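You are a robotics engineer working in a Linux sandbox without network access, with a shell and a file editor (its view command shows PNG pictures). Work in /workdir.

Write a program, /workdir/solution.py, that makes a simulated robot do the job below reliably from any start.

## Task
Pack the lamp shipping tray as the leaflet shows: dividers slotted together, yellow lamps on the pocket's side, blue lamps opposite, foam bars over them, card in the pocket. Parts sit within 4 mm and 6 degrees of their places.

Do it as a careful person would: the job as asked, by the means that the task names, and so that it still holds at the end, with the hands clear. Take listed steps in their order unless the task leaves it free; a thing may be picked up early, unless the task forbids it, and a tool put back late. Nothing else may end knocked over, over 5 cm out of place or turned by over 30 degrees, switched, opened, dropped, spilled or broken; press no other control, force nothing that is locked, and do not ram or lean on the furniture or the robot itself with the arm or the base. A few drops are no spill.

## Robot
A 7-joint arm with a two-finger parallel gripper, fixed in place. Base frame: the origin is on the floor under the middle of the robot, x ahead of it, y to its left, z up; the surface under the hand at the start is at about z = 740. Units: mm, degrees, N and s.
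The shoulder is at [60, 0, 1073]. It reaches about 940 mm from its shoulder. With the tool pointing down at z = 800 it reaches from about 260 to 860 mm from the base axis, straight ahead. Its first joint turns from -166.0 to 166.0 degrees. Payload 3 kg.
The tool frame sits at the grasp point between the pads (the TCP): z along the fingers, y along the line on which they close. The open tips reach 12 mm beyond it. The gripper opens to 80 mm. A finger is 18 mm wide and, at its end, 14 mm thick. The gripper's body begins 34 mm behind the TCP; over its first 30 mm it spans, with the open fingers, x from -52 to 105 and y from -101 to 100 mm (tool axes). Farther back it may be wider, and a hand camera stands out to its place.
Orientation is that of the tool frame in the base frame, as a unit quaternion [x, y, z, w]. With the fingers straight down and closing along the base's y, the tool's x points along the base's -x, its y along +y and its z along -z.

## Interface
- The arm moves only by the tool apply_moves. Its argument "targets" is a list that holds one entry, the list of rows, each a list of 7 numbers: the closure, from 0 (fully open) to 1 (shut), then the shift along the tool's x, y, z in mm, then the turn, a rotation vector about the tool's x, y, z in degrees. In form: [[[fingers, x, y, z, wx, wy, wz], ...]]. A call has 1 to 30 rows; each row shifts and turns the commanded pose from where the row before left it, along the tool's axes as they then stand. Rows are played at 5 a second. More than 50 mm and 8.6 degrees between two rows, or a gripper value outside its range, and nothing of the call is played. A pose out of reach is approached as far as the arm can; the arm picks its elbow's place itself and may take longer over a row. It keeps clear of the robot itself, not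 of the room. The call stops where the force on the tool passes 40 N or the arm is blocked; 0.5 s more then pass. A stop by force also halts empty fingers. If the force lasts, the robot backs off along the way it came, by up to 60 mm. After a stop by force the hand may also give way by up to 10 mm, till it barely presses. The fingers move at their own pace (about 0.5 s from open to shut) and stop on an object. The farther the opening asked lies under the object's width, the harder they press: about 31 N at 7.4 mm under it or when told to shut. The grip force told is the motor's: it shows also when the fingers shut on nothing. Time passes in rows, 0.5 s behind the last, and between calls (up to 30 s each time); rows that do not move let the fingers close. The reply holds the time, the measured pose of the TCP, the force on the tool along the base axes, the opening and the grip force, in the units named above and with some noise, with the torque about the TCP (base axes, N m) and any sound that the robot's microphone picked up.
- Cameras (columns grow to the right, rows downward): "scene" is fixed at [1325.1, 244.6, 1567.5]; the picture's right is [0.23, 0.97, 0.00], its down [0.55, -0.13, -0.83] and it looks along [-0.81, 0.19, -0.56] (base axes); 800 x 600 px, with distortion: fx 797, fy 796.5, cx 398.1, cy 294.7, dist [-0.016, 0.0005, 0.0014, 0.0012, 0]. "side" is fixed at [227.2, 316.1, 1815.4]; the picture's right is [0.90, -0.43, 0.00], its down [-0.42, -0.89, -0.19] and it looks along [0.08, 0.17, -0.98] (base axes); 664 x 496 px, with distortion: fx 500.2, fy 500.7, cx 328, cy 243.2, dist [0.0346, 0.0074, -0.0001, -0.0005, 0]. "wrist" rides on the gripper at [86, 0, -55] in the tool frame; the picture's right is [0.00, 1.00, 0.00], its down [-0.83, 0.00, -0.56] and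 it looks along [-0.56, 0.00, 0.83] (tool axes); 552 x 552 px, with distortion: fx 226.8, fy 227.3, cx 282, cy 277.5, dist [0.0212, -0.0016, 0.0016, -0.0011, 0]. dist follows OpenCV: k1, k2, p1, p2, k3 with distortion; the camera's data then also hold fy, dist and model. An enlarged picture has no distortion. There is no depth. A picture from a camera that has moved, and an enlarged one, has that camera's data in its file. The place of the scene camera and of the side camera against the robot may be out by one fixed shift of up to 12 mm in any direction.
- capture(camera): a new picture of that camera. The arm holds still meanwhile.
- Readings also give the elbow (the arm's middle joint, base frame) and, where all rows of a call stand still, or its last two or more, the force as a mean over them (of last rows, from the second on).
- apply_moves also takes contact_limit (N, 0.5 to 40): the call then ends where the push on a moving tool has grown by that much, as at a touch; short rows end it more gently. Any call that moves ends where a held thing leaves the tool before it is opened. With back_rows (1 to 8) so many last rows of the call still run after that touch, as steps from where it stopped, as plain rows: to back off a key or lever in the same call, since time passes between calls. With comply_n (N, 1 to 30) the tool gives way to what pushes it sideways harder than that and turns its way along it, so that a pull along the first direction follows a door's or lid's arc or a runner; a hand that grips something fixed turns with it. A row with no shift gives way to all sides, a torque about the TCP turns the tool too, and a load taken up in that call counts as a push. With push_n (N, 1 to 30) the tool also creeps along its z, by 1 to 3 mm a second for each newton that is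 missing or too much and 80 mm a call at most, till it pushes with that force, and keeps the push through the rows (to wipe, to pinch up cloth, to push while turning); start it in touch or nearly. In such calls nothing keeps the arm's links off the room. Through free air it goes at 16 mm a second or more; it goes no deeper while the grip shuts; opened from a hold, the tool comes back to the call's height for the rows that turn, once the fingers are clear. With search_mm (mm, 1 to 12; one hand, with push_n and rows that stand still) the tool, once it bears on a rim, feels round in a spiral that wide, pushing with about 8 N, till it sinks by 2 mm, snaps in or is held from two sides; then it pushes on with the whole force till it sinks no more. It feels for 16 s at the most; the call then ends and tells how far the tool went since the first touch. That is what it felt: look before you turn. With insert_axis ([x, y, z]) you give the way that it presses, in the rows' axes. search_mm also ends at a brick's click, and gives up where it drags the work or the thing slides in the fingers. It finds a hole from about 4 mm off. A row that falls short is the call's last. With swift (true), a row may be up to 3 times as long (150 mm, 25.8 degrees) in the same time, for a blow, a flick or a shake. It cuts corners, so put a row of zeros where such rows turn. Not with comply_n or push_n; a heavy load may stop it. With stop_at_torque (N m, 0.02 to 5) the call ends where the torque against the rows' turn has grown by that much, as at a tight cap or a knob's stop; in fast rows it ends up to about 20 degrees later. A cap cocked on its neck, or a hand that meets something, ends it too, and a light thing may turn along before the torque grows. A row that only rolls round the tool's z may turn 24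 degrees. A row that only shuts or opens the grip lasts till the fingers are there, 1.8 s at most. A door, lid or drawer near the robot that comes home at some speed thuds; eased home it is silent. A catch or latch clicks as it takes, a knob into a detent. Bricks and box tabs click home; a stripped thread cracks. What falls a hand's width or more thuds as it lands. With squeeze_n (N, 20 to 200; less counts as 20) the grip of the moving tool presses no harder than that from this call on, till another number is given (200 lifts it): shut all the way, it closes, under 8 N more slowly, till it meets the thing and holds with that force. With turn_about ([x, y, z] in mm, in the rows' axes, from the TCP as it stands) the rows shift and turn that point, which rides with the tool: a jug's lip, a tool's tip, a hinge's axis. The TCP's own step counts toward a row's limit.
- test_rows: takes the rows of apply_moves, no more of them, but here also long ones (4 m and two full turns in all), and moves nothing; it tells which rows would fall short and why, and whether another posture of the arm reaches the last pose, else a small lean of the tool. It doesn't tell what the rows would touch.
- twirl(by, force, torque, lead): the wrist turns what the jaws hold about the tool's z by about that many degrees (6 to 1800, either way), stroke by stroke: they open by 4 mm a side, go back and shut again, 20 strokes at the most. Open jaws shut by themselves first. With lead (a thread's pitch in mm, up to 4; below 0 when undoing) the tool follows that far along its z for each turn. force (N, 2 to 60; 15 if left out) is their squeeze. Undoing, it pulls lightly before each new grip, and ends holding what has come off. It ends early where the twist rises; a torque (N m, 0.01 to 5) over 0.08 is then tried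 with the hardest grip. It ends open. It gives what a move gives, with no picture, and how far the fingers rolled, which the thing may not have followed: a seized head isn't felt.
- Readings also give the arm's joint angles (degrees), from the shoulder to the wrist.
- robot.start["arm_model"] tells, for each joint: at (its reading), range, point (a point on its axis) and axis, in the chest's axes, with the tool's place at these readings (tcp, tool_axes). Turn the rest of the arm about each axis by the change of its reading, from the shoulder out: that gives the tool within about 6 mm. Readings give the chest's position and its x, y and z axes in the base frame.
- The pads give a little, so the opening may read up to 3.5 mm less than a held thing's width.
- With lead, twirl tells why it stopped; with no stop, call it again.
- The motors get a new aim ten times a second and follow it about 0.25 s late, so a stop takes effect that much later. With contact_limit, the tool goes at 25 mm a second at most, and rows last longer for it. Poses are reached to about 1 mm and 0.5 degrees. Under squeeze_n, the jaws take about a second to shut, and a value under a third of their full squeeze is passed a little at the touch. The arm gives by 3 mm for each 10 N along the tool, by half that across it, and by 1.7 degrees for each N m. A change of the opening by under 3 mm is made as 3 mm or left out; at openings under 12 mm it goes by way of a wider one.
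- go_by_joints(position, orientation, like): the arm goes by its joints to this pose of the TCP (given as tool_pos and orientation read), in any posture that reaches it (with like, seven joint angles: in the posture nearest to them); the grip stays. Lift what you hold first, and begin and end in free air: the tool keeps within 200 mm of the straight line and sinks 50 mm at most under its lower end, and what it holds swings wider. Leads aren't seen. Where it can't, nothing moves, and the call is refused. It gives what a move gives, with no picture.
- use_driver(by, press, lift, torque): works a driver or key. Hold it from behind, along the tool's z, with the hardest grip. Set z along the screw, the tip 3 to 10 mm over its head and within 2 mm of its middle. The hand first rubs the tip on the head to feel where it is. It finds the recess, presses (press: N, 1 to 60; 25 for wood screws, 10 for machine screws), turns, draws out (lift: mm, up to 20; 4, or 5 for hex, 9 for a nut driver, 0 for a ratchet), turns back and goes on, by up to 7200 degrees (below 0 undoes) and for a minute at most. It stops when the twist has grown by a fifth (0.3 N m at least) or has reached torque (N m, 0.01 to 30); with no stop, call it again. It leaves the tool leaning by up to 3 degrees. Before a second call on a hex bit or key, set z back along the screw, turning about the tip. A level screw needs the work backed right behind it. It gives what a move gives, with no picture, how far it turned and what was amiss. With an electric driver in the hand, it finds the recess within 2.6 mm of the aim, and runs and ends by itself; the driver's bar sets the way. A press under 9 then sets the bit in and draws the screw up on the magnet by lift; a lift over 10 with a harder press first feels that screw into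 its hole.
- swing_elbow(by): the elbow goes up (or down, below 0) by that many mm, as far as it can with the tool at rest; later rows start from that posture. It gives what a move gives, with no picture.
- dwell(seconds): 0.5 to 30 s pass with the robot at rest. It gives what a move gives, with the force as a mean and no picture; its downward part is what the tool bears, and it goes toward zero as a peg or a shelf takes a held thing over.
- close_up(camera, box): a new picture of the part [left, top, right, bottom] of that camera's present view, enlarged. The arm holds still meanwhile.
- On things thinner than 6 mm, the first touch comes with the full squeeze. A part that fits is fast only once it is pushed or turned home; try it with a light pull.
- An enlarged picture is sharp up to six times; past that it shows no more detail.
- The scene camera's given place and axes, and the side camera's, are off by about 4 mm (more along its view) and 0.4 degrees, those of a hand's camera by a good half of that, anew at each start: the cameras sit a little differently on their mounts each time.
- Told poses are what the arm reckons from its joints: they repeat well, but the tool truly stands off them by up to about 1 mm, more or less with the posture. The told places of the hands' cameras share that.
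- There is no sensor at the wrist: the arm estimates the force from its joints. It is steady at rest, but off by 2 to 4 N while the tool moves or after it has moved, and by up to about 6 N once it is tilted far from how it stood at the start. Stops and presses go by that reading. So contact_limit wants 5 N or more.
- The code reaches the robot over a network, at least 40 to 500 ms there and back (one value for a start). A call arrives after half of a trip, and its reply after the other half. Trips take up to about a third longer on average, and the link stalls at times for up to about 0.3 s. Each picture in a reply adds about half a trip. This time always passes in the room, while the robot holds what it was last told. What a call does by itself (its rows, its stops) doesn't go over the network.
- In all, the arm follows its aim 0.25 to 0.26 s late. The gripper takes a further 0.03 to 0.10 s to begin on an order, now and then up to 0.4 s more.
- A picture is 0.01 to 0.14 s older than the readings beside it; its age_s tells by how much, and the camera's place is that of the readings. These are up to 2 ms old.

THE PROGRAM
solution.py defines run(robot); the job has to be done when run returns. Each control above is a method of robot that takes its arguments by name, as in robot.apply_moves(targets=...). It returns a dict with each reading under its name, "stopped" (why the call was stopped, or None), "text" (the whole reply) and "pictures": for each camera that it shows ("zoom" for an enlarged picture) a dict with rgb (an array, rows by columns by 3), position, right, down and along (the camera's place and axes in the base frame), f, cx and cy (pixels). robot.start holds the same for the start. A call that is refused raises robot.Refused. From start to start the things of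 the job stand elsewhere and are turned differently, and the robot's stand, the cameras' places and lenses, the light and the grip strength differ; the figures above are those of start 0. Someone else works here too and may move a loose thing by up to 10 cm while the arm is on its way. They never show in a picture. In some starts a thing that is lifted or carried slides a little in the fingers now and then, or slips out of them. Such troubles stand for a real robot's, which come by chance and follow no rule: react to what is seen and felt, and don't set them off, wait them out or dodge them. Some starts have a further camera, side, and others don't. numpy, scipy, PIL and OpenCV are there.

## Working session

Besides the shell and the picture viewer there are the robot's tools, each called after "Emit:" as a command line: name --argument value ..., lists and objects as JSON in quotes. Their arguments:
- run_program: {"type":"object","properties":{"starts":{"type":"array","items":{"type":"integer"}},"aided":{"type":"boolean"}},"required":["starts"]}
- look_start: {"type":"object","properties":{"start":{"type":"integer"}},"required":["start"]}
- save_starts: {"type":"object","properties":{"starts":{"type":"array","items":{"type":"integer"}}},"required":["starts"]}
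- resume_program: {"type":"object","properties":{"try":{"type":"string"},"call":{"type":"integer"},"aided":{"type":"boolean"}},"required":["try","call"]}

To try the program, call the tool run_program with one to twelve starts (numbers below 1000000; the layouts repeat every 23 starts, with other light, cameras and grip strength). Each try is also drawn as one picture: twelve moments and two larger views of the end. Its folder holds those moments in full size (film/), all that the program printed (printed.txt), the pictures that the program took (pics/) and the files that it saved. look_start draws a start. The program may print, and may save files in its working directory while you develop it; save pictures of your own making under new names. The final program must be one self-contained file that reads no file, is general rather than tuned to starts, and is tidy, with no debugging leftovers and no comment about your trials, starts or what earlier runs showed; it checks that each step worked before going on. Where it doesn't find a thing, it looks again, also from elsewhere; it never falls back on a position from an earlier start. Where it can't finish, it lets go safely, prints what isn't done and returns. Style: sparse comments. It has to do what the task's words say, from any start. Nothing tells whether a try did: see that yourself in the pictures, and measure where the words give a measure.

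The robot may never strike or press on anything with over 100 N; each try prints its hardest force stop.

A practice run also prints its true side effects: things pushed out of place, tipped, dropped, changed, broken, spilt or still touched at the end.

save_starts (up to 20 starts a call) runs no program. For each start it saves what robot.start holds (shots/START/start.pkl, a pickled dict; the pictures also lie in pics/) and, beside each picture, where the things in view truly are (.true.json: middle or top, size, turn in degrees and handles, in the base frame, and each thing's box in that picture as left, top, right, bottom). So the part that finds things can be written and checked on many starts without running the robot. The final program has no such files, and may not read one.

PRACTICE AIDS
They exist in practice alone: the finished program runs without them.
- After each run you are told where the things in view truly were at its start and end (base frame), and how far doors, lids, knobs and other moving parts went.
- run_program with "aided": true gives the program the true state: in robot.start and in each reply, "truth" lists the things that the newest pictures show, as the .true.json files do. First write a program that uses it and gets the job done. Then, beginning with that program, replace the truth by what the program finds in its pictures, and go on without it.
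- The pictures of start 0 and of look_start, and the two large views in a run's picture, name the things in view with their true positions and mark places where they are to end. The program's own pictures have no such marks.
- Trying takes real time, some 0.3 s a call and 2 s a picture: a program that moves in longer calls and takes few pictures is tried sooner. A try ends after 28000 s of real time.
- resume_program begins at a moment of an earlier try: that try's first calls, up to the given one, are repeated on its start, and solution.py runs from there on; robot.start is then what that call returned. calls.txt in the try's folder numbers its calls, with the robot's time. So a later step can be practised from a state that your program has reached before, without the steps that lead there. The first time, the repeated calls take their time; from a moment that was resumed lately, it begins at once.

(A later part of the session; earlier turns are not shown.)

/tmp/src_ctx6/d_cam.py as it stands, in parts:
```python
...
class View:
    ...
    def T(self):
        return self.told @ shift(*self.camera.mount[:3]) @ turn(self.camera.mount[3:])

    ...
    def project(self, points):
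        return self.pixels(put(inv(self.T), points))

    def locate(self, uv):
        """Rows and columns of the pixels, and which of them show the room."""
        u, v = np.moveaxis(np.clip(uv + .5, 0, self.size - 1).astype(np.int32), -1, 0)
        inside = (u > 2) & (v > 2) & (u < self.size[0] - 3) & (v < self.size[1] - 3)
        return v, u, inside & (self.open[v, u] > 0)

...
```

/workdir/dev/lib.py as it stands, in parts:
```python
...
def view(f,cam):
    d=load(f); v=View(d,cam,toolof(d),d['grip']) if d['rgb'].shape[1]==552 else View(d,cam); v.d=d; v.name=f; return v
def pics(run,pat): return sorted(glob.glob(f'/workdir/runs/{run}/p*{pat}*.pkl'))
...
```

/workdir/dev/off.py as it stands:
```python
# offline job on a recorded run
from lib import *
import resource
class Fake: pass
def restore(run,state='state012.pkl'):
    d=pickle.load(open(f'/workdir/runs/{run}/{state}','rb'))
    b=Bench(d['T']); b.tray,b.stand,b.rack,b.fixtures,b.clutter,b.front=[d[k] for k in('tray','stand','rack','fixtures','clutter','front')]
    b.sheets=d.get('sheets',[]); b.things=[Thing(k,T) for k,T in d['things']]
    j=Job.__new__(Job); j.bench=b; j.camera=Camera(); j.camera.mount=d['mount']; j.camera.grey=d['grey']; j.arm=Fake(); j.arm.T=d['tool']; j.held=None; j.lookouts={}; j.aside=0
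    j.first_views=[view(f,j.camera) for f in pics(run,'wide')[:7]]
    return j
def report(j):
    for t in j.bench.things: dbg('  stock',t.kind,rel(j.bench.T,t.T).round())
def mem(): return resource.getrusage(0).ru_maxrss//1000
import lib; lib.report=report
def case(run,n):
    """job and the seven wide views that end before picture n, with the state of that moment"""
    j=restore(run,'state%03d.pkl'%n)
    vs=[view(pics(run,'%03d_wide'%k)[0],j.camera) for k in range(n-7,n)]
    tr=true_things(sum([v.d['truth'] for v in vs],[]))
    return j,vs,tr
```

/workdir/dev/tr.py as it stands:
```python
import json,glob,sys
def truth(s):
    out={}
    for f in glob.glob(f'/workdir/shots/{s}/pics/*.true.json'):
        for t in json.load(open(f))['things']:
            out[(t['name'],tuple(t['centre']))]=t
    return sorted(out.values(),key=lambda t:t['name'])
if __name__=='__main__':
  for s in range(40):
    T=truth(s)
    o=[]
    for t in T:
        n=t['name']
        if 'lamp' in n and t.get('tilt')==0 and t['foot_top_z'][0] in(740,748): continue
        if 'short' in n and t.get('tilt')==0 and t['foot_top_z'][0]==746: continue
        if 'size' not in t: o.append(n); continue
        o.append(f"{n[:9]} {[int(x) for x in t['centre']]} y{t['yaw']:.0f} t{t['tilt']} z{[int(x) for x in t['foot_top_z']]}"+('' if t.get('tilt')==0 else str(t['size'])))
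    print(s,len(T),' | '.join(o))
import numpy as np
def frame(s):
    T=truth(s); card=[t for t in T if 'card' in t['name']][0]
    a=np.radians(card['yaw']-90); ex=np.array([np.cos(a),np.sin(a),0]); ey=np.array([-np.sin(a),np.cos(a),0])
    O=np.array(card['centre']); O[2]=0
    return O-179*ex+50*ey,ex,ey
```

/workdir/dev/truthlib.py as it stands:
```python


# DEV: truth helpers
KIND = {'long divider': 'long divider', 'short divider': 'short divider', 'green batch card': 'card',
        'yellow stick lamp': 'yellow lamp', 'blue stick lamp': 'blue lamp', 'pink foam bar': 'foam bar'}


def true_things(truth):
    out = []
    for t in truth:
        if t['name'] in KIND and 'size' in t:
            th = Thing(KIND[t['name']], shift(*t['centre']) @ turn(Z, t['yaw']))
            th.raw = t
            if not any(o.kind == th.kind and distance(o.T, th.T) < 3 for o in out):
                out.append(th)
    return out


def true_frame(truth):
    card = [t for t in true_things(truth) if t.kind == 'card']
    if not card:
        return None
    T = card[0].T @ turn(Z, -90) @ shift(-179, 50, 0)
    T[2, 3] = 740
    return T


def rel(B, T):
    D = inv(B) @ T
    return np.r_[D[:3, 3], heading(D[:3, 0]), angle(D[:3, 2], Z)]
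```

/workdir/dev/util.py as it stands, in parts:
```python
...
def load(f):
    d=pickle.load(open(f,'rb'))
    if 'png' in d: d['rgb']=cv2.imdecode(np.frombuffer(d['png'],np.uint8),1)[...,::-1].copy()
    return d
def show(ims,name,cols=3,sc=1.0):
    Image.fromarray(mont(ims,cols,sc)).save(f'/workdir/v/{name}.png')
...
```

```bash
cd /workdir && ls v | head -80 | tr '\n' ' '; cat dev/leaf.py | head -20
```

```text
a.png b.png c.png g1.png m5.png scene0.png scene1.png scene2.png scene3.png from fit0 import *
from tr import *
def quad(rgb,cam,guess):
    g=cv2.GaussianBlur(rgb.min(2),(0,0),1)
    u=cam.project(guess).astype(int)
    best=None
    th=np.percentile(g[max(0,u[1]-30):u[1]+30,max(0,u[0]-30):u[0]+30],75)*.78
    m=(g>th).astype(np.uint8); m=cv2.morphologyEx(m,cv2.MORPH_CLOSE,np.ones((3,3)))
    for c in cv2.findContours(m,cv2.RETR_EXTERNAL,cv2.CHAIN_APPROX_NONE)[0]:
        if cv2.pointPolygonTest(c,(float(u[0]),float(u[1])),False)>0:
            h=cv2.convexHull(c); q=cv2.approxPolyDP(h,6,True)[:,0]
            return q
for s in (1,3,7,12,14,17,20,21,22,24,26):
    st=pickle.load(open(f'/workdir/shots/{s}/start.pkl','rb')); O,ex,ey=frame(s)
    c=Cam0(st['pictures']['scene']); q=quad(c.rgb,c,O+300*ey+[0,0,880])
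    if q is None or len(q)!=4: print(s,None if q is None else len(q)); continue
    def corners(x):
        a,l=np.radians(x[2:4]); u=ex*np.cos(a)+ey*np.sin(a); b=-ex*np.sin(a)+ey*np.cos(a); v=b*np.sin(l)+np.array([0,0,np.cos(l)])
        p=O+x[0]*ex+x[1]*ey+[0,0,742]
        return np.array([p-u*x[4]/2,p+u*x[4]/2,p+u*x[4]/2+v*x[5],p-u*x[4]/2+v*x[5]])
```

```bash
cd /workdir/dev && cat > m9.py <<'EOF'
from off import *
r='028_start68'; j=restore(r); b=j.bench
pts=b.sheets[0]; c=pts.mean(0); u,s,vt=np.linalg.svd(pts-c,full_matrices=False); ex,ey=vt[0],vt[1]
if ex@b.T[:3,0]<0: ex=-ex
if ey[2]<0: ey=-ey
best=None
U,V=np.meshgrid(np.linspace(-215,215,1075),np.linspace(152,-152,760)); P=c+U[...,None]*ex+V[...,None]*ey
acc=0;w=0
cands=[]
for f in pics(r,'')[:84]:
    v=view(f,j.camera); uv=v.project(P[::20,::20].reshape(-1,3)); seen=v.locate(uv)[2].mean(); area=np.ptp(uv,axis=0).prod()
    cands.append((seen**2*min(area,3e5),f))
for sc,f in sorted(cands)[-1:]:
    v=view(f,j.camera); uv=v.project(P).astype(np.float32); im=cv2.remap(v.rgb,uv,None,cv2.INTER_CUBIC); print(f,sc)
st=pickle.load(open('/workdir/shots/22/start.pkl','rb'))
show([im],'m9',1)
EOF
python3 m9.py; ls /workdir/runs/003_start0 /workdir/runs/004_start0 | head -30 | tr '\n' ' '
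```

```text
/workdir/runs/028_start68/p027_wide.pkl 43469.55724943781
/workdir/runs/003_start0: calls.txt film film.png pics printed.txt solution.py  /workdir/runs/004_start0: b0.pkl b1.pkl bz0.pkl bz1.pkl calls.txt f0.pkl film film.png fz0.pkl g0.pkl gz0.pkl gz1.pkl l0.pkl lz0.pkl pics printed.txt s0.pkl s1.pkl s2.pkl sc.pkl solution.py 
```

View /workdir/v/m9.png

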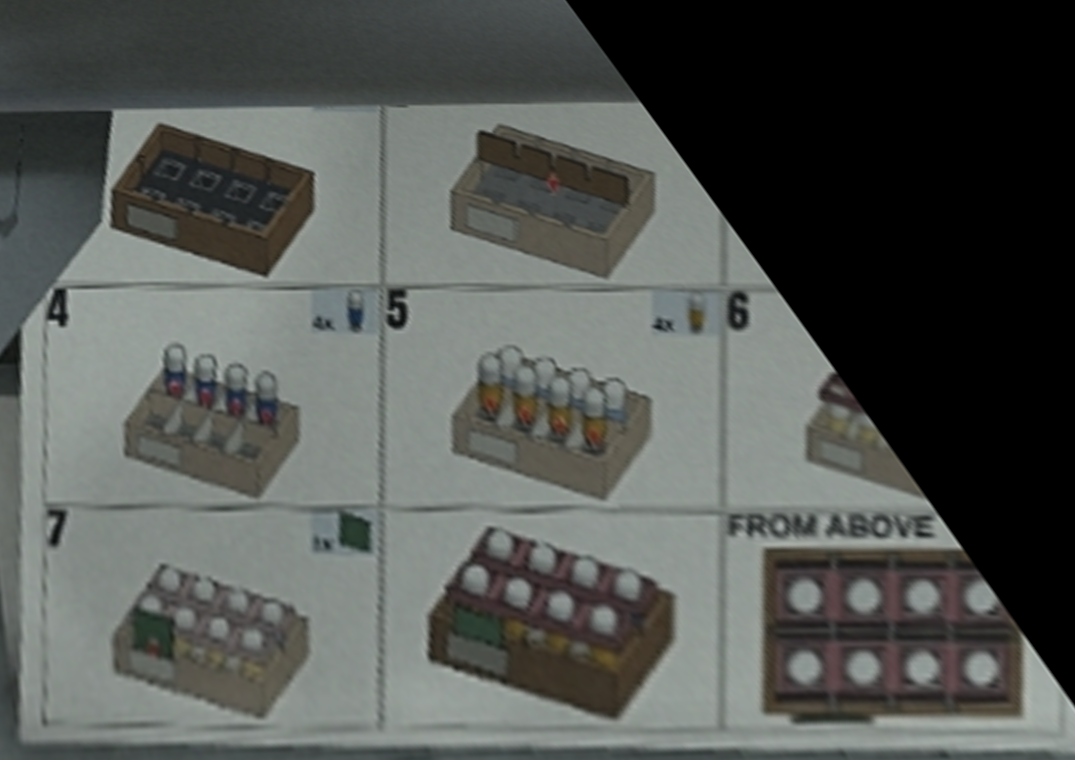

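```bash
cd /workdir; ls; wc -l src/*.py; cat dev/mk.sh; cat dev/sum.sh; cat dev/dsum.sh
```

```text
bak
dev
pics
runs
shots
solution.py
src
start0
v
  132 src/a_base.py
  114 src/b_arm.py
  477 src/c_plan.py
  186 src/d_cam.py
  311 src/e_fit.py
  244 src/f_find.py
  457 src/g_job.py
 1921 total
cd /workdir
if [ "$1" = final ]; then cat src/*.py | grep -v '#D$' > solution.py; else cat src/*.py dev/truthlib.py dev/spy.py $2 > solution.py; fi
python3 -c "import ast;ast.parse(open('/workdir/solution.py').read())"; wc -l solution.py
# usage: sum.sh RUNNUMBER
cd /workdir; for d in runs/$1_start*; do echo "== $d"; grep -E "Looking|Stopped|MOVED|STAGE|missing \{'|stop@|sound@|END|Not packed|down \([^0]|down \(0, [^0]|Error|line " $d/printed.txt | cut -c1-${2:-170} | head -${3:-30}; done
cd /workdir; for d in runs/$1_start*; do echo "== $d"; grep -E "DROP|FORCED|TRUE|slid|rests.*tilt [0-9]*.9|Looking|Stopped|MOVED|STAGE|missing \{'|stop@|END|Not packed|down \([^0]|down \(0, [^0]|Error|line |stock.*tilt ([1-9][0-9]*/|[0-9]*/[1-9][0-9]|[0-9]*/[3-9])" $d/printed.txt | grep -v "dropped" | sed 's/ real.*\]//; s/  */ /g' | cut -c1-${2:-150} | head -${3:-40}; done
```

```bash
cd /workdir; cat src/a_base.py src/b_arm.py
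```

```text
"""Packs the lamp shipping tray in the leaflet's order. Units: mm, degrees, N."""
import collections
import copy
import functools
import itertools

import cv2
import numpy as np
from scipy.ndimage import binary_opening
from scipy.optimize import least_squares
from scipy.spatial import cKDTree
from scipy.spatial.transform import Rotation

X, Y, Z = np.eye(3)

# Length, thickness and height of each part as it sits in the tray.
SIZE = {'long divider': (227, 4, 50), 'short divider': (143, 4, 50),
        'blue lamp': (32, 32, 114), 'yellow lamp': (32, 32, 114),
        'foam bar': (212, 47, 18), 'card': (60, 2, 75)}
LAMPS = ('blue lamp', 'yellow lamp')
DIVIDERS = ('long divider', 'short divider')
PLATES = (*DIVIDERS, 'card')

# The tray's frame: origin on the bench under its middle, x along it, the pocket towards -y.
RIM = 70
TRAY_OUTER, TRAY_INNER = (118.5, 76.5), (107.8, 65.8)
RACK_HALF, STAND_HALF = (58, 118), (84.5, 70)
GROOVES = (-54, 0, 54)
CELLS = (-81, -27, 27, 81)
PLACES = {'long divider': [(0, 0, 59)],
          'short divider': [(x, 0, 59) for x in GROOVES],
          'blue lamp': [(x, 33, 63) for x in CELLS],
          'yellow lamp': [(x, -33, 63) for x in CELLS],
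          'foam bar': [(0, 33, 93), (0, -33, 93)],
          'card': [(-55, -78.4, 62.5)]}
# Heights over a part's place: from where it is felt down, below which it has entered, where it is let go.
ENTRY = {'long divider': 60, 'short divider': 60, 'blue lamp': 38, 'yellow lamp': 38, 'foam bar': 46, 'card': 52}
ENTERED = {'long divider': 31, 'short divider': 31, 'blue lamp': 12, 'yellow lamp': 12, 'foam bar': 36, 'card': 24}
DROP = {'foam bar': 3, 'card': 14}


class Trouble(Exception):
    """A step did not work; the job looks again and retries."""


# ---------------------------------------------------------------- geometry

def pose(p=(0, 0, 0), R=np.eye(3)):
    T = np.eye(4)
    T[:3, :3], T[:3, 3] = R, p
    return T


def shift(x=0., y=0., z=0.):
    return pose((x, y, z))


def turn(axis, degrees=1.):
    return pose(R=Rotation.from_rotvec(np.multiply(axis, degrees), degrees=True).as_matrix())


def inv(T):
    return pose(-T[:3, :3].T @ T[:3, 3], T[:3, :3].T)


def put(T, points):
    return np.asarray(points, float) @ T[:3, :3].T + T[:3, 3]


def unit(v):
    return v / np.maximum(np.linalg.norm(v, axis=-1, keepdims=True), 1e-9)


def dot(u, v):
    return np.sum(u * v, axis=-1)


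def wrap(degrees):
    return (degrees + 180) % 360 - 180


def raised(T, dz):
    return shift(z=dz) @ T


def moved(T, by):
    return shift(*by) @ T


def distance(A, B):
    return float(np.linalg.norm(A[:3, 3] - B[:3, 3]))


def angle(u, v):
    return float(np.degrees(np.arccos(np.clip(u @ v, -1, 1))))


def swung(T, u, v):
    """T turned about its own origin by the least turn that takes u to v."""
    return pose(T[:3, 3], turn(unit(np.cross(u, v)), angle(u, v))[:3, :3] @ T[:3, :3])


def heading(v):
    return float(np.degrees(np.arctan2(v[1], v[0])))


def rotvec(R):
    return Rotation.from_matrix(R).as_rotvec(degrees=True)


def turn_between(A, B):
    return float(np.degrees(np.arccos(np.clip((np.sum(A[:3, :3] * B[:3, :3]) - 1) / 2, -1, 1))))


def lattice(*axes):
    return np.array(list(itertools.product(*axes)), float)


def span(a, b, step):
    return np.linspace(a, b, max(2, int(np.ceil(abs(b - a) / step)) + 1))


def corners(size):
    return lattice(*[(-s / 2, s / 2) for s in size])


FINGERS_DOWN = turn(X, 180)


def fingers_down(azimuth, lean=0.):
    """The tool with its x towards the azimuth, then leant about the closing line."""
    return turn(Z, azimuth) @ FINGERS_DOWN @ turn(Y, lean)


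# ---------------------------------------------------------------- the arm

SHOULDER = np.array([60., 0., 1073.])
UPPER_ARM, FOREARM, WRIST_OFFSET, WRIST_TO_TCP = 326.6, 392.8, 88., 207.
FOREARM_BEND = np.radians(12.13)
REACH = 715.
ROLLS = np.radians(np.arange(-200., 111., 2.))


def posture(T):
    """The elbow-up posture for a tool pose, or None if it is out of reach."""
    x, y, z, p = T[:3].T
    out = np.sin(ROLLS)[:, None] * y - np.cos(ROLLS)[:, None] * x
    wrist = p - WRIST_TO_TCP * z - WRIST_OFFSET * out
    d = wrist - SHOULDER
    stretch = np.linalg.norm(d, axis=1)
    s = np.minimum(stretch, UPPER_ARM + FOREARM)
    pitch = np.arccos(d[:, 2] / stretch) + FOREARM_BEND + np.arccos(
        np.clip((s * s + FOREARM ** 2 - UPPER_ARM ** 2) / (2 * s * FOREARM), -1, 1))
    ahead = unit(d * [1, 1, 0])
    forearm = np.sin(pitch)[:, None] * ahead + np.cos(pitch)[:, None] * Z
    hinge = np.cross(out, z)
    skew = abs(dot(hinge, forearm))
    side = np.cross(Z, ahead)
    twist = np.degrees(np.arctan2(dot(np.cross(side, hinge), forearm), dot(hinge, side)))
    bend = np.degrees(np.arctan2(np.cross(hinge, forearm) @ z, forearm @ z))
    bent = (skew < .03) & (abs(twist) < 140) & (bend > 5) & (bend < 170)
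    straight = (skew < .14) & (abs(twist) < 40) & (abs(bend) < 24)  # a small swing of the elbow does the rest
    able = (bent | straight) & (stretch > 250) & (stretch < REACH) & (d[:, 0] > -400)
    if not able.any():
        return None
    k = np.argmin(np.where(able, abs(twist) + 200 * skew, np.inf))
    return dict(twist=twist[k], bend=bend[k], roll=np.degrees(ROLLS[k]), stretch=stretch[k],
                wrist=wrist[k], forearm=forearm[k])


def lean_and_azimuth(T):
    z = T[:3, 2]
    lean = unit(np.cross(-Z, z)) * angle(-Z, z)
    return lean, heading((turn(-lean) @ T)[:3, 0])


def blend(A, B, step=45., swing=8., ease=False):
    """Poses from A to B in a straight line, turning the way that the last joint allows."""
    (lean_a, az_a), (lean_b, az_b) = lean_and_azimuth(A), lean_and_azimuth(B)
    sweep = wrap(az_b - az_a)
    if abs(sweep) > 15:
        rest_a, rest_b = (heading(T[:3, 3] - SHOULDER) + 225 for T in (A, B))
        sweep = wrap(az_b - rest_b) - wrap(az_a - rest_a) + wrap(rest_b - rest_a)
    n = int(max(1, np.ceil(distance(A, B) / step),
                np.ceil(np.hypot(sweep, np.linalg.norm(lean_b - lean_a)) / swing)))
    weights = np.r_[.25, .6, np.ones(n - 1), .6, .25] if ease and n > 1 else np.ones(n)
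    return [shift(*(A[:3, 3] + t * (B[:3, 3] - A[:3, 3])))
            @ turn(lean_a + t * (lean_b - lean_a)) @ fingers_down(az_a + t * sweep)
            for t in np.cumsum(weights) / weights.sum()]


class Arm:
    def __init__(self, robot):
        self.robot = robot
        self.closure = 0.
        self.read(robot.start)

    def read(self, reply):
        self.T = pose(reply['tool_pos'], Rotation.from_quat(reply['orientation']).as_matrix())
        self.width, self.squeeze = reply['grip_width'], reply['grip_force']
        self.joints = reply['joint angles']
        self.force = np.array(reply['wrist_force'])
        return reply['stopped']

    def follow(self, poses, **options):
        """Goes through the poses; returns why it stopped early, or None."""
        steps = [inv(A) @ B for A, B in zip([self.T] + poses, poses)]
        rows = [[self.closure, *S[:3, 3].tolist(), *rotvec(S[:3, :3]).tolist()] for S in steps]
        for k in range(0, len(rows), 30):
            stopped = self.read(self.robot.apply_moves(targets=[rows[k:k + 30]], **options))
            goal = poses[k:k + 30][-1]
            if stopped or distance(self.T, goal) > 15 or turn_between(self.T, goal) > 6:
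                return stopped or 'the arm fell short'
        return None

    def move(self, goal, step=45., **options):
        return self.follow(blend(self.T, goal, step), **options)

    def feel(self, goal, limit=8., step=4.):
        """A slow move that ends at a touch; tells whether it touched."""
        return self.move(goal, step, contact_limit=limit) is not None

    def settle(self, goal, within=.4):
        for _ in range(3):
            if distance(self.T, goal) < within and turn_between(self.T, goal) < .7 * within:
                break
            if self.move(goal):
                break

    def grip(self, width):
        self.closure = float(np.clip(1 - width / 80, 0, 1))
        self.follow([self.T] * 2)

    def lift_elbow(self):
        if abs(self.joints[2]) > 30 and abs(self.joints[1]) > 12:
            self.read(self.robot.swing_elbow(by=200))

    @property
    def wound(self):
        return abs(self.joints[2]) > 80 or abs(self.joints[4]) > 110

    def unwind(self, T):
        """Goes to a pose in free air, in the arm's plain posture."""
        plain = [heading(T[:3, 3] - SHOULDER), 0, 0, 120, 0, 60, -45]
        self.read(self.robot.go_by_joints(position=T[:3, 3].tolist(), like=plain,
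                                          orientation=Rotation.from_matrix(T[:3, :3]).as_quat().tolist()))
```

```bash
cd /workdir; cat src/c_plan.py
```

```text
# ---------------------------------------------------------------- room for the hand

def box_points(low, high, step=6.):
    grid = lattice(*[span(a, b, step) for a, b in zip(low, high)])
    return grid[(np.isclose(grid, low) | np.isclose(grid, high)).any(axis=1)]


def ring(radius, z, n=16):
    a = np.arange(n) * 2 * np.pi / n
    return np.stack([radius * np.cos(a), radius * np.sin(a), np.full(n, z)], axis=1)


def skin(kind):
    if kind in LAMPS:
        return np.vstack([ring(16, z) for z in span(-57, 46, 8)] + [ring(13, 52), ring(6, 57)])
    half = np.array(SIZE[kind]) / 2
    return box_points(-half, half)


SKINS = {kind: skin(kind) for kind in SIZE}
TRAY_SKIN = np.vstack([box_points((-118.5, y0, 4), (118.5, y1, RIM))
                       for y0, y1 in ((-76.5, -65.8), (65.8, 76.5))]
                      + [box_points((x0, -66, 4), (x1, 66, RIM))
                         for x0, x1 in ((-118.5, -107.8), (107.8, 118.5))]
                      + [box_points((-92, -86, 20), (-18, -77, 63))]
                      + [box_points((x - 18, y - 14, 0), (x + 18, y + 14, 16))
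                         for x in (-115, 115) for y in (-76, 76)])
CUBE = lattice((0, 1), (0, 1), (0, 1))
WRIST_BOX = np.array([[[-50.] * 3, [50.] * 3]])
ROBOT_STAND = box_points((-200, -120, 690), (165, 220, 745), 20)


def hand_boxes(width):
    """Five boxes round the gripper's body and the camera, then the fingers from their tips up."""
    boxes = [((-22, -101, -64), (22, 101, -34)), ((-32, -101, -126), (32, 101, -54)),
             ((-52, -20, -92), (0, 20, -41)), ((0, -18, -110), (114, 18, -44)),
             ((-50, -50, -262), (50, 50, -126))]
    h = width / 2
    for x, thick, z0, z1 in ((9, 14, -7, 12), (10, 19, -16, -7), (11, 26, -34, -16)):
        boxes += [((-x, h, z0), (x, h + thick, z1)), ((-x, -h - thick, z0), (x, -h, z1))]
    return np.array(boxes, float)


def box_corners(boxes):
    return (boxes[:, :1] + CUBE * np.diff(boxes, axis=1)).reshape(-1, 3)


def own_box(kind):
    return np.array([[-.5], [.5]]) * SIZE[kind]


def gap(points, T, boxes, far=16.):
    """The least distance from the points to the boxes at pose T; below 0 inside them."""
    low, high = boxes.min(axis=(0, 1)) - far, boxes.max(axis=(0, 1)) + far
    bounds = put(T, low + CUBE * (high - low))
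    for k in (2, 0, 1):
        points = points[(points[:, k] > bounds[:, k].min()) & (points[:, k] < bounds[:, k].max())]
    q = put(inv(T), points)
    q = q[((q > low) & (q < high)).all(axis=1), None]
    d = np.maximum(boxes[:, 0] - q, q - boxes[:, 1])
    inside = np.minimum(d.max(axis=2), 0)
    return float((np.linalg.norm(np.maximum(d, 0), axis=2) + inside).min(initial=far))


class Thing:
    def __init__(self, kind, T, views=()):
        self.kind, self.T, self.views = kind, T, list(views)

    @property
    def tilt(self):
        return angle(self.T[:3, 2], Z)

    def points(self):
        return put(self.T, SKINS[self.kind])


class Bench:
    """What is known of the bench. Its frame lies under the tray, with -y towards the robot."""

    def __init__(self, T):
        self.T = self.tray = T
        self.things = []
        self.stand = self.rack = None
        self.sheets, self.fixtures, self.clutter = [], [], np.zeros((0, 3))
        self.failed_grasps = []
        self.front = -500

    @property
    def top(self):
        return self.T[2, 3]

    def places(self, kind):
        yaw = 90 if kind == 'short divider' else 0
        return [self.tray @ shift(*p) @ turn(Z, yaw) for p in PLACES[kind]]

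    def sits(self, thing, place, within=3.5, degrees=5.):
        along = angle(thing.T[:3, 0], place[:3, 0]) if thing.kind not in LAMPS else 0
        return (distance(thing.T, place) < within and thing.tilt < degrees
                and min(along, 180 - along) < degrees)

    def vacant(self, kind):
        return [place for place in self.places(kind)
                if not any(t.kind == kind and self.sits(t, place) for t in self.things)]

    def loose(self, kind):
        return [t for t in self.things
                if t.kind == kind and not any(self.sits(t, place) for place in self.places(kind))]

    def over_tray(self, thing):
        return (abs(put(inv(self.tray), thing.points())[:, :2]) < TRAY_INNER).all(axis=1).any()

    def solids(self, but=None):
        return [*self.fixtures, put(self.tray, TRAY_SKIN), *(t.points() for t in self.things if t is not but)]

    def obstacles(self, but=None):
        edge = put(self.T, lattice(span(-600, 700, 8), [self.front], (0, -15, -30)))
        return np.vstack([*self.solids(but), *self.sheets, self.clutter, edge, ROBOT_STAND])

    def above_top(self, points):
        """How far the points keep from the bench top, over it or in front of it."""
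        q = put(inv(self.T), points)
        return float(np.maximum(q[:, 2], self.front - q[:, 1]).min())


class Room:
    """Judges poses of the hand against everything but the thing that it is to take."""

    def __init__(self, bench, thing=None):
        self.bench, self.points, self.prices = bench, bench.obstacles(thing), {}

    def gap(self, T, boxes):
        return min(gap(self.points, T, group) for group in (boxes[:5], boxes[5:]))

    def clearance(self, T, width):
        boxes = hand_boxes(width)
        body, tips = (self.bench.above_top(put(T, box_corners(part))) for part in (boxes[:5], boxes[5:7]))
        return min(self.gap(T, boxes), tips + 8, body) if min(body, tips) > 0 else -1

    def wrist_room(self, q):
        links = [q['wrist'] - back * q['forearm'] for back in (0, 90)]
        return min(min(gap(self.points, shift(*p), WRIST_BOX) for p in links), self.bench.above_top(links) - 65)

    def price(self, T, width):
        """What speaks against a pose of the hand; infinite if it cannot be taken."""
        key = (T.tobytes(), width)
        if key not in self.prices:
            self.prices[key] = self.assess(T, width)
        return self.prices[key]

    def assess(self, T, width):
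        if ((q := posture(T)) is None or (room := self.clearance(T, width)) < 1.5
                or (room := min(room, self.wrist_room(q))) < 1.5 or posture(raised(T, 110)) is None):
            return np.inf
        failures = sum(distance(T, F) < 10 and np.allclose(T[:3, :3], F[:3, :3], atol=.15)
                       for F in self.bench.failed_grasps)
        return (50 * failures + .4 * max(0, 12 - room) ** 2 + max(0, q['stretch'] - 690, (430 - q['stretch']) / 4)
                + .3 * max(0, abs(q['roll'] + 45) - 115) + .2 * max(0, abs(q['twist']) - 70) + 2 * max(0, 7 - q['bend']))

    def route(self, start, goal, width, load=None):
        """Poses that lead up, across and down again, or None."""
        def lowest(T):
            points = put(T, box_corners(hand_boxes(width)))
            if load:
                points = np.vstack([points, put(T @ inv(load[1]), corners(SIZE[load[0]]))])
            return points[:, 2].min()

        def free(poses):
            last = None
            for T in poses:
                q, room = posture(T), self.gap(T, hand_boxes(width))
                if load:
                    room = min(room, gap(self.points, T @ inv(load[1]), own_box(load[0])[None]))
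                if room < 8 or q is None or self.wrist_room(q) < 0:
                    return False
                if last and max(abs(q[joint] - last[joint]) for joint in ('roll', 'twist')) > 35:
                    return False
                last = q
            return True

        hubs = [put(self.bench.T, (x, y, 0)) for x, y in ((0, -170), (-200, -100), (200, -170))]
        detours = [None, *itertools.product(hubs, (.5, 0, 1))]
        for extra, detour in itertools.product((0, 50, 110, 170), detours):
            height = self.bench.top + CRUISE + extra
            stops = [raised(T, max(0, height - lowest(T))) for T in (start, goal)]
            if detour:
                direct = [stops[0], *blend(*stops)]
                middle = direct[round(detour[1] * (len(direct) - 1))].copy()
                middle[:2, 3] = detour[0][:2]
                stops.insert(1, middle)
            if free(T for P, Q in zip(stops, stops[1:]) for T in blend(P, Q, 25)):
                stops = [start, *stops, goal]
                return [T for P, Q in zip(stops, stops[1:]) if not np.allclose(P, Q, atol=.01)
                        for T in blend(P, Q, ease=True)]
        return None

    def carries(self, plan):
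        G = plan.hold.G
        return self.route(plan.source @ G, plan.above @ G, plan.hold.width, (plan.thing.kind, G)) is not None


# ---------------------------------------------------------------- ways to hold the parts

CRUISE = 145


class Hold:
    """The tool's pose in a part's frame and the openings for it. Short: how much sooner the tips may touch down."""

    def __init__(self, G, width, spare, cost, final=True, shut=0., short=0., slides=False):
        self.G, self.width, self.cost, self.final = G, width, cost, final
        self.shut, self.short, self.slides = shut, short, slides
        self.approach, self.release = width + 2 * spare, width + (4 if shut else 7)


def holds(kind):
    length, thick, height = SIZE[kind]
    found = []
    if kind in LAMPS:
        leans = (0, 12, 22, 32, -15, -30, *np.outer((1, -1), (42, 55, 68, 80, 90, 110, 130, 150)).ravel(), 180)
        for lean, (z, dislike), spare, shallow in itertools.product(
                leans, ((32, 0), (38, 18), (5, 12), (-12, 24), (-43, 40)), (12, 6, 3.5), (0, 6)):
            G = shift(-shallow * np.sign(lean), 0, z) @ fingers_down(0, lean)
            if gap(SKINS[kind], G, hand_boxes(0)[:5]) > 4 and (not shallow or (50 < abs(lean) < 140 and spare < 12)):
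                cost = .6 * min(abs(lean), 60) + 12 - spare + dislike + 2 * shallow
                found.append(Hold(G, thick if z > -30 else 24, spare, cost, abs(lean) < 45 and z > 30))
    elif kind == 'foam bar':
        for x, lean in itertools.product((0, 54, -54), (0, 12, -12, 24, -24, 36, -36, 45, -45)):
            grip = shift(x, 0, height / 2 - 3 + max(0, abs(lean) - 12) / 8)
            cost = .3 * abs(x) + .6 * abs(lean)
            found.append(Hold(grip @ fingers_down(0, lean), thick, 7, cost, abs(lean) < 30, shut=29))
            found.append(Hold(grip @ fingers_down(90, lean), 20, 6, cost, False, shut=9))
    else:
        offsets = {'long divider': (0, 27, 40, 68, 81), 'short divider': (19, 30, 44, 52),
                   'card': (0, 10, 19)}[kind]
        for x, side, lean in itertools.product(offsets, (1, -1), (0, 12, 24, -12, 36, -24, -36)):
            G = shift(side * x, 0, height / 2 - 3) @ fingers_down(0, lean)
            found.append(Hold(G, thick, 8, (.8 if kind in DIVIDERS else .3) * x + .6 * abs(lean)))
    return found


HOLDS = {kind: sorted(holds(kind), key=lambda hold: hold.cost) for kind in SIZE}


def lies_flat(thing):
    return thing.kind in PLATES and abs(thing.T[2, 1]) > .8


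def pinches(thing):
    """Holds across the height of a divider that lies about flat, with the fingertips down on the bench."""
    if thing.kind == 'card' or not lies_flat(thing):
        return []
    slope = np.degrees(np.arcsin(thing.T[2, 2]))
    roll = slope - np.clip(.72 * slope, -6, 6)
    sin, cos = abs(np.sin(np.radians(roll))), np.cos(np.radians(roll))
    end, width, found = SIZE[thing.kind][0] / 2 - 5, 50 * cos + 4 * sin, []
    for x, half, spare in itertools.product(span(-end, end, 4.5), (0, 180), (7, 4)):
        G = shift(x) @ turn(X, roll) @ shift(y=7.5 - 25 * sin) @ turn(X, 90) @ turn(Z, half)
        found.append(Hold(G, width, spare, (x / 22) ** 2 + 7 - spare, False, width - 8, 7 + 40 * sin))
    return found


def presses(thing):
    """Holds in which the fingertips bear from above on a lying part, to slide it. Wide apart, they also turn it."""
    kind, T = thing.kind, thing.T
    if kind in LAMPS and abs(T[2, 2]) < .25:
        ways = [((0, 0, z), heading(T[:3, 2]) + a, width) for z, width in ((15, 32), (0, 12), (28, 12)) for a in (90, 270)]
    elif kind == 'foam bar' and T[2, 2] > .95:
        ways = [(p, heading(T[:3, 0]) + a, 0) for p in lattice(GROOVES, (0, 12, -12), [0]) for a in (90, 270)]
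    elif kind in PLATES and abs(T[2, 1]) > .95:
        ways = []
        for a in range(0, 360, 45):
            across = min(np.divide(SIZE[kind][::2], abs(put(turn(Z, a), Y)[:2]) + 1e-6))
            ways += [((0, 0, 0), heading(T[:3, 0]) + a, width) for width in (min(60, across - 22), 12)]
    else:
        return []
    found = []
    for (p, azimuth, width), lean in itertools.product(ways, (0, 14, -14, 30, -30)):
        tips = shift(*put(T, p) + min(SIZE[kind]) / 2 * Z) @ fingers_down(azimuth, lean)
        G = inv(T) @ tips @ shift(9 * np.sign(lean), 0, -12)
        found.append(Hold(G, width, 0, 5 * abs(lean) + (60 - width) / 2, False, slides=True))
    return sorted(found, key=lambda hold: hold.cost)


def twins(kind, T):
    """The poses in which a part looks the same as at T."""
    return [T @ turn(Z, a) for a in range(0, 360, 15 if kind in LAMPS else 180)]


def nearest_twin(kind, T, like):
    if kind in LAMPS:
        return pose(T[:3, 3], swung(like, like[:3, 2], T[:3, 2])[:3, :3])
    return max(twins(kind, T), key=lambda twin: twin[:3, 0] @ like[:3, 0])


def apart(kind, A, B):
    """How far a part's corners move between two poses."""
    points = corners(SIZE[kind])
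    return float(np.linalg.norm(put(nearest_twin(kind, A, B), points) - put(B, points), axis=1).max())


def cheapest(room, poses, hold, width, near):
    """The best of the part's poses for the hand, and its price."""
    tools = [raised(T @ hold.G, hold.short) for T in poses]
    effort = [turn_between(near, T) / 40 + 25 * abs(T[2, 1]) if T[2, 2] < .15 else np.inf
              for T in tools]
    best = (np.inf, None)
    for k in np.argsort(effort):
        if effort[k] < best[0]:
            price = effort[k] + room.price(tools[k], width)
            if price < best[0]:
                best = (price, poses[k])
    return best


class Plan:
    """A part, how to hold it, and the poses in which it is taken and put down."""

    def __init__(self, cost=np.inf, thing=None, hold=None, source=None, target=None, final=False):
        self.cost, self.thing, self.hold, self.final = cost, thing, hold, final
        self.source, self.target = source, target

    def __bool__(self):
        return self.thing is not None

    @property
    def above(self):
        return raised(self.target, 85 if self.thing.kind in LAMPS else 62)


def plan_pick(room, thing, hold, near):
    cost, source = cheapest(room, twins(thing.kind, thing.T), hold, hold.approach, near)
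    return Plan(hold.cost + cost, thing, hold, source)


def plan_put(room, pick, targets, final):
    thing, hold = pick.thing, pick.hold
    targets = [T for target in targets for T in twins(thing.kind, target)]
    cost, target = cheapest(room, targets, hold, hold.release, pick.source @ hold.G)
    return Plan(pick.cost + cost, thing, hold, pick.source, target, final)


def plan_packing(room, thing, near, under=np.inf):
    """The best way to bring a part straight into a vacant place."""
    best = Plan(under)
    targets = [raised(T, DROP.get(thing.kind, 0)) for T in room.bench.vacant(thing.kind)]
    for hold in HOLDS[thing.kind]:
        if hold.final and hold.cost < best.cost:
            pick = plan_pick(room, thing, hold, near)
            if pick.cost < best.cost:
                best = min(best, plan_put(room, pick, targets, True), key=lambda plan: plan.cost)
    return best


def thinned(poses):
    kept = []
    for T in poses:
        if all(distance(T, K) > 45 or not np.allclose(T[:3, :3], K[:3, :3]) for K in kept):
            kept.append(T)
            yield T


def free_spots(bench, thing, lying, avoid=None):
    """Where a part can be put down, nearest first. A lying plate juts over the front edge."""
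    _, thick, height = SIZE[thing.kind]
    grid = functools.partial(lattice, np.arange(-520, 521, 20))
    if lying and thing.kind in PLATES:
        spots = [shift(x, bench.front + 16, thick / 2) @ turn(Z, yaw) @ turn(X, 90)
                 for x, yaw in grid(np.outer((1, -1), (12, 25, 45, 70, 90)).ravel()[:-1])]
    elif lying:
        spots = [shift(x, y, thick / 2) @ turn(Z, yaw) @ turn(Y, 90)
                 for x, y, yaw in grid(np.arange(bench.front + 75, 140, 30), range(0, 360, 45))]
    else:
        margin, yaws = (65, (0,)) if thing.kind in LAMPS else (15, (0, 90))
        spots = [shift(x, y, height / 2) @ turn(Z, yaw) for x, y, yaw in grid(np.arange(bench.front + margin, 140, 20), yaws)]
        spots = [T for T in spots if put(T, corners(SIZE[thing.kind]))[:, 1].min() > bench.front + 8]
    others = bench.obstacles(thing)
    others = others[others[:, 2] > bench.top + 1]
    spots = sorted((bench.T @ T for T in spots), key=lambda T: distance(T, thing.T))
    inside = [(bench.tray, TRAY_OUTER), (bench.rack, RACK_HALF)]
    if avoid:
        inside.append((shift(*avoid.T[:3, 3]), max(SIZE[thing.kind]) / 2 + 150))
    free = (T for T in spots if gap(others, T, own_box(thing.kind)[None]) > 12
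            and not any(all(abs(put(inv(F), T[:3, 3])[:2]) < half) for F, half in inside))
    return itertools.islice(thinned(free), 120)


def packing_cost(room, kind, spot, near):
    """What it would cost to pack a part from another spot."""
    plan = plan_packing(room, Thing(kind, spot), near, 135)
    return plan.cost if plan else np.inf


def plan_regrasp(bench, thing, near, avoid=None):
    """A move to a free spot from which the part can then be packed, well away from a thing to avoid."""
    room, picks = Room(bench, thing), {}
    for hold in HOLDS[thing.kind] + pinches(thing):
        pick = plan_pick(room, thing, hold, near)
        if pick.cost < picks.get(hold.G.tobytes(), Plan()).cost:
            picks[hold.G.tobytes()] = pick
    picks = sorted(picks.values(), key=lambda pick: pick.cost)[:16]

    def plans(lying):
        steady = [pick for pick in picks if lying or pick.hold.G[2, 3] > -30]
        for spot in free_spots(bench, thing, lying, avoid) if steady else ():
            plan = min((plan_put(room, pick, [spot], False) for pick in steady), key=lambda plan: plan.cost)
            if np.isfinite(plan.cost):
                plan.cost += packing_cost(room, thing.kind, spot, near) + distance(spot, thing.T) / 30
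                if np.isfinite(plan.cost):
                    yield plan

    for lying in (False, True)[:1 + (thing.kind != 'foam bar')]:
        found = plans(lying)
        while batch := sorted(itertools.islice(found, 8), key=lambda plan: plan.cost):
            if plan := next(filter(room.carries, batch), None):
                return plan
    return Plan()


def plan_clearing(bench, thing, near):
    """A move that takes a neighbouring part out of the hand's way."""
    gaps = {other: gap(other.points(), thing.T, own_box(thing.kind)[None], 120)
            for kind in PLACES for other in bench.loose(kind) if other is not thing}
    plans = (plan_regrasp(bench, other, near, thing) for other in sorted(gaps, key=gaps.get) if gaps[other] < 120)
    return next(filter(None, plans), Plan())


def plan_slide(bench, thing, near):
    """A slide under the fingertips to where the part can be taken, or else into the open."""
    kind, start, room = thing.kind, thing.T, Room(bench, thing)
    holds = [hold for hold in presses(thing) if np.isfinite(room.price(raised(start @ hold.G, 1), hold.width))]
    others = room.points[room.points[:, 2] > thing.points()[:, 2].min() + 3]

    def openness(T):
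        return gap(others, T, own_box(kind)[None], 70)

    def way_to(target):
        least, best = min(8, openness(start) - 2.5), Plan()
        for hold in holds:
            way = [raised(T, 1) for T in blend(start @ hold.G, target @ hold.G, 12)]
            cost = hold.cost + len(way) / 2 + turn_between(start, target) * (.25 if hold.width > 12 else 1)
            if cost < best.cost and all(openness(T @ inv(hold.G)) > least for T in way):
                cost += max(room.price(T, hold.width) for T in way)
                if cost < best.cost:
                    best = Plan(cost, thing, hold, start, target)
        return best

    def at_edge():
        for spot in free_spots(bench, thing, True) if kind in PLATES else ():
            if packing_cost(room, kind, spot, near) < 110:
                same_side = max(twins(kind, spot), key=lambda T: T[2, 1] * start[2, 1])
                yield raised(same_side, start[2, 3] - spot[2, 3])

    def around():
        """A lamp would roll away sideways, so it is only drawn along itself or turned on the spot."""
        headings = (0, 180, 8, 172, -8, 188) if kind in LAMPS else range(0, 360, 15)
        spots = [moved(start, d * put(turn(Z, heading(start[:3, 2]) + a), X))
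                 for d in range(40, 260, 30) for a in headings]
        if kind in LAMPS:
            pivot = shift(*put(start, 15 * Z))
            spots += [pivot @ turn(Z, a) @ inv(pivot) @ start for a in np.outer((20, 35, 50, 70, 90), (1, -1)).ravel()]
        return [T for T in spots if put(inv(bench.T), T[:3, 3])[1] > bench.front + 60]

    def takeable(plan):
        return any(plan_pick(room, Thing(kind, plan.target), hold, near).cost < 100 for hold in HOLDS[kind])

    if not holds:
        return Plan()
    if found := list(itertools.islice(filter(None, map(way_to, at_edge())), 8)):
        return min(found, key=lambda plan: plan.cost)
    if kind in LAMPS:
        plans = sorted(filter(None, map(way_to, around())), key=lambda plan: plan.cost)
        if plan := next(filter(takeable, plans), None):
            return plan
    spots = [T for T in around() if openness(T) > min(60, openness(start) + 10)]
    return next(filter(None, map(way_to, sorted(spots, key=lambda T: distance(T, start) / 20 - openness(T)))), Plan())
```

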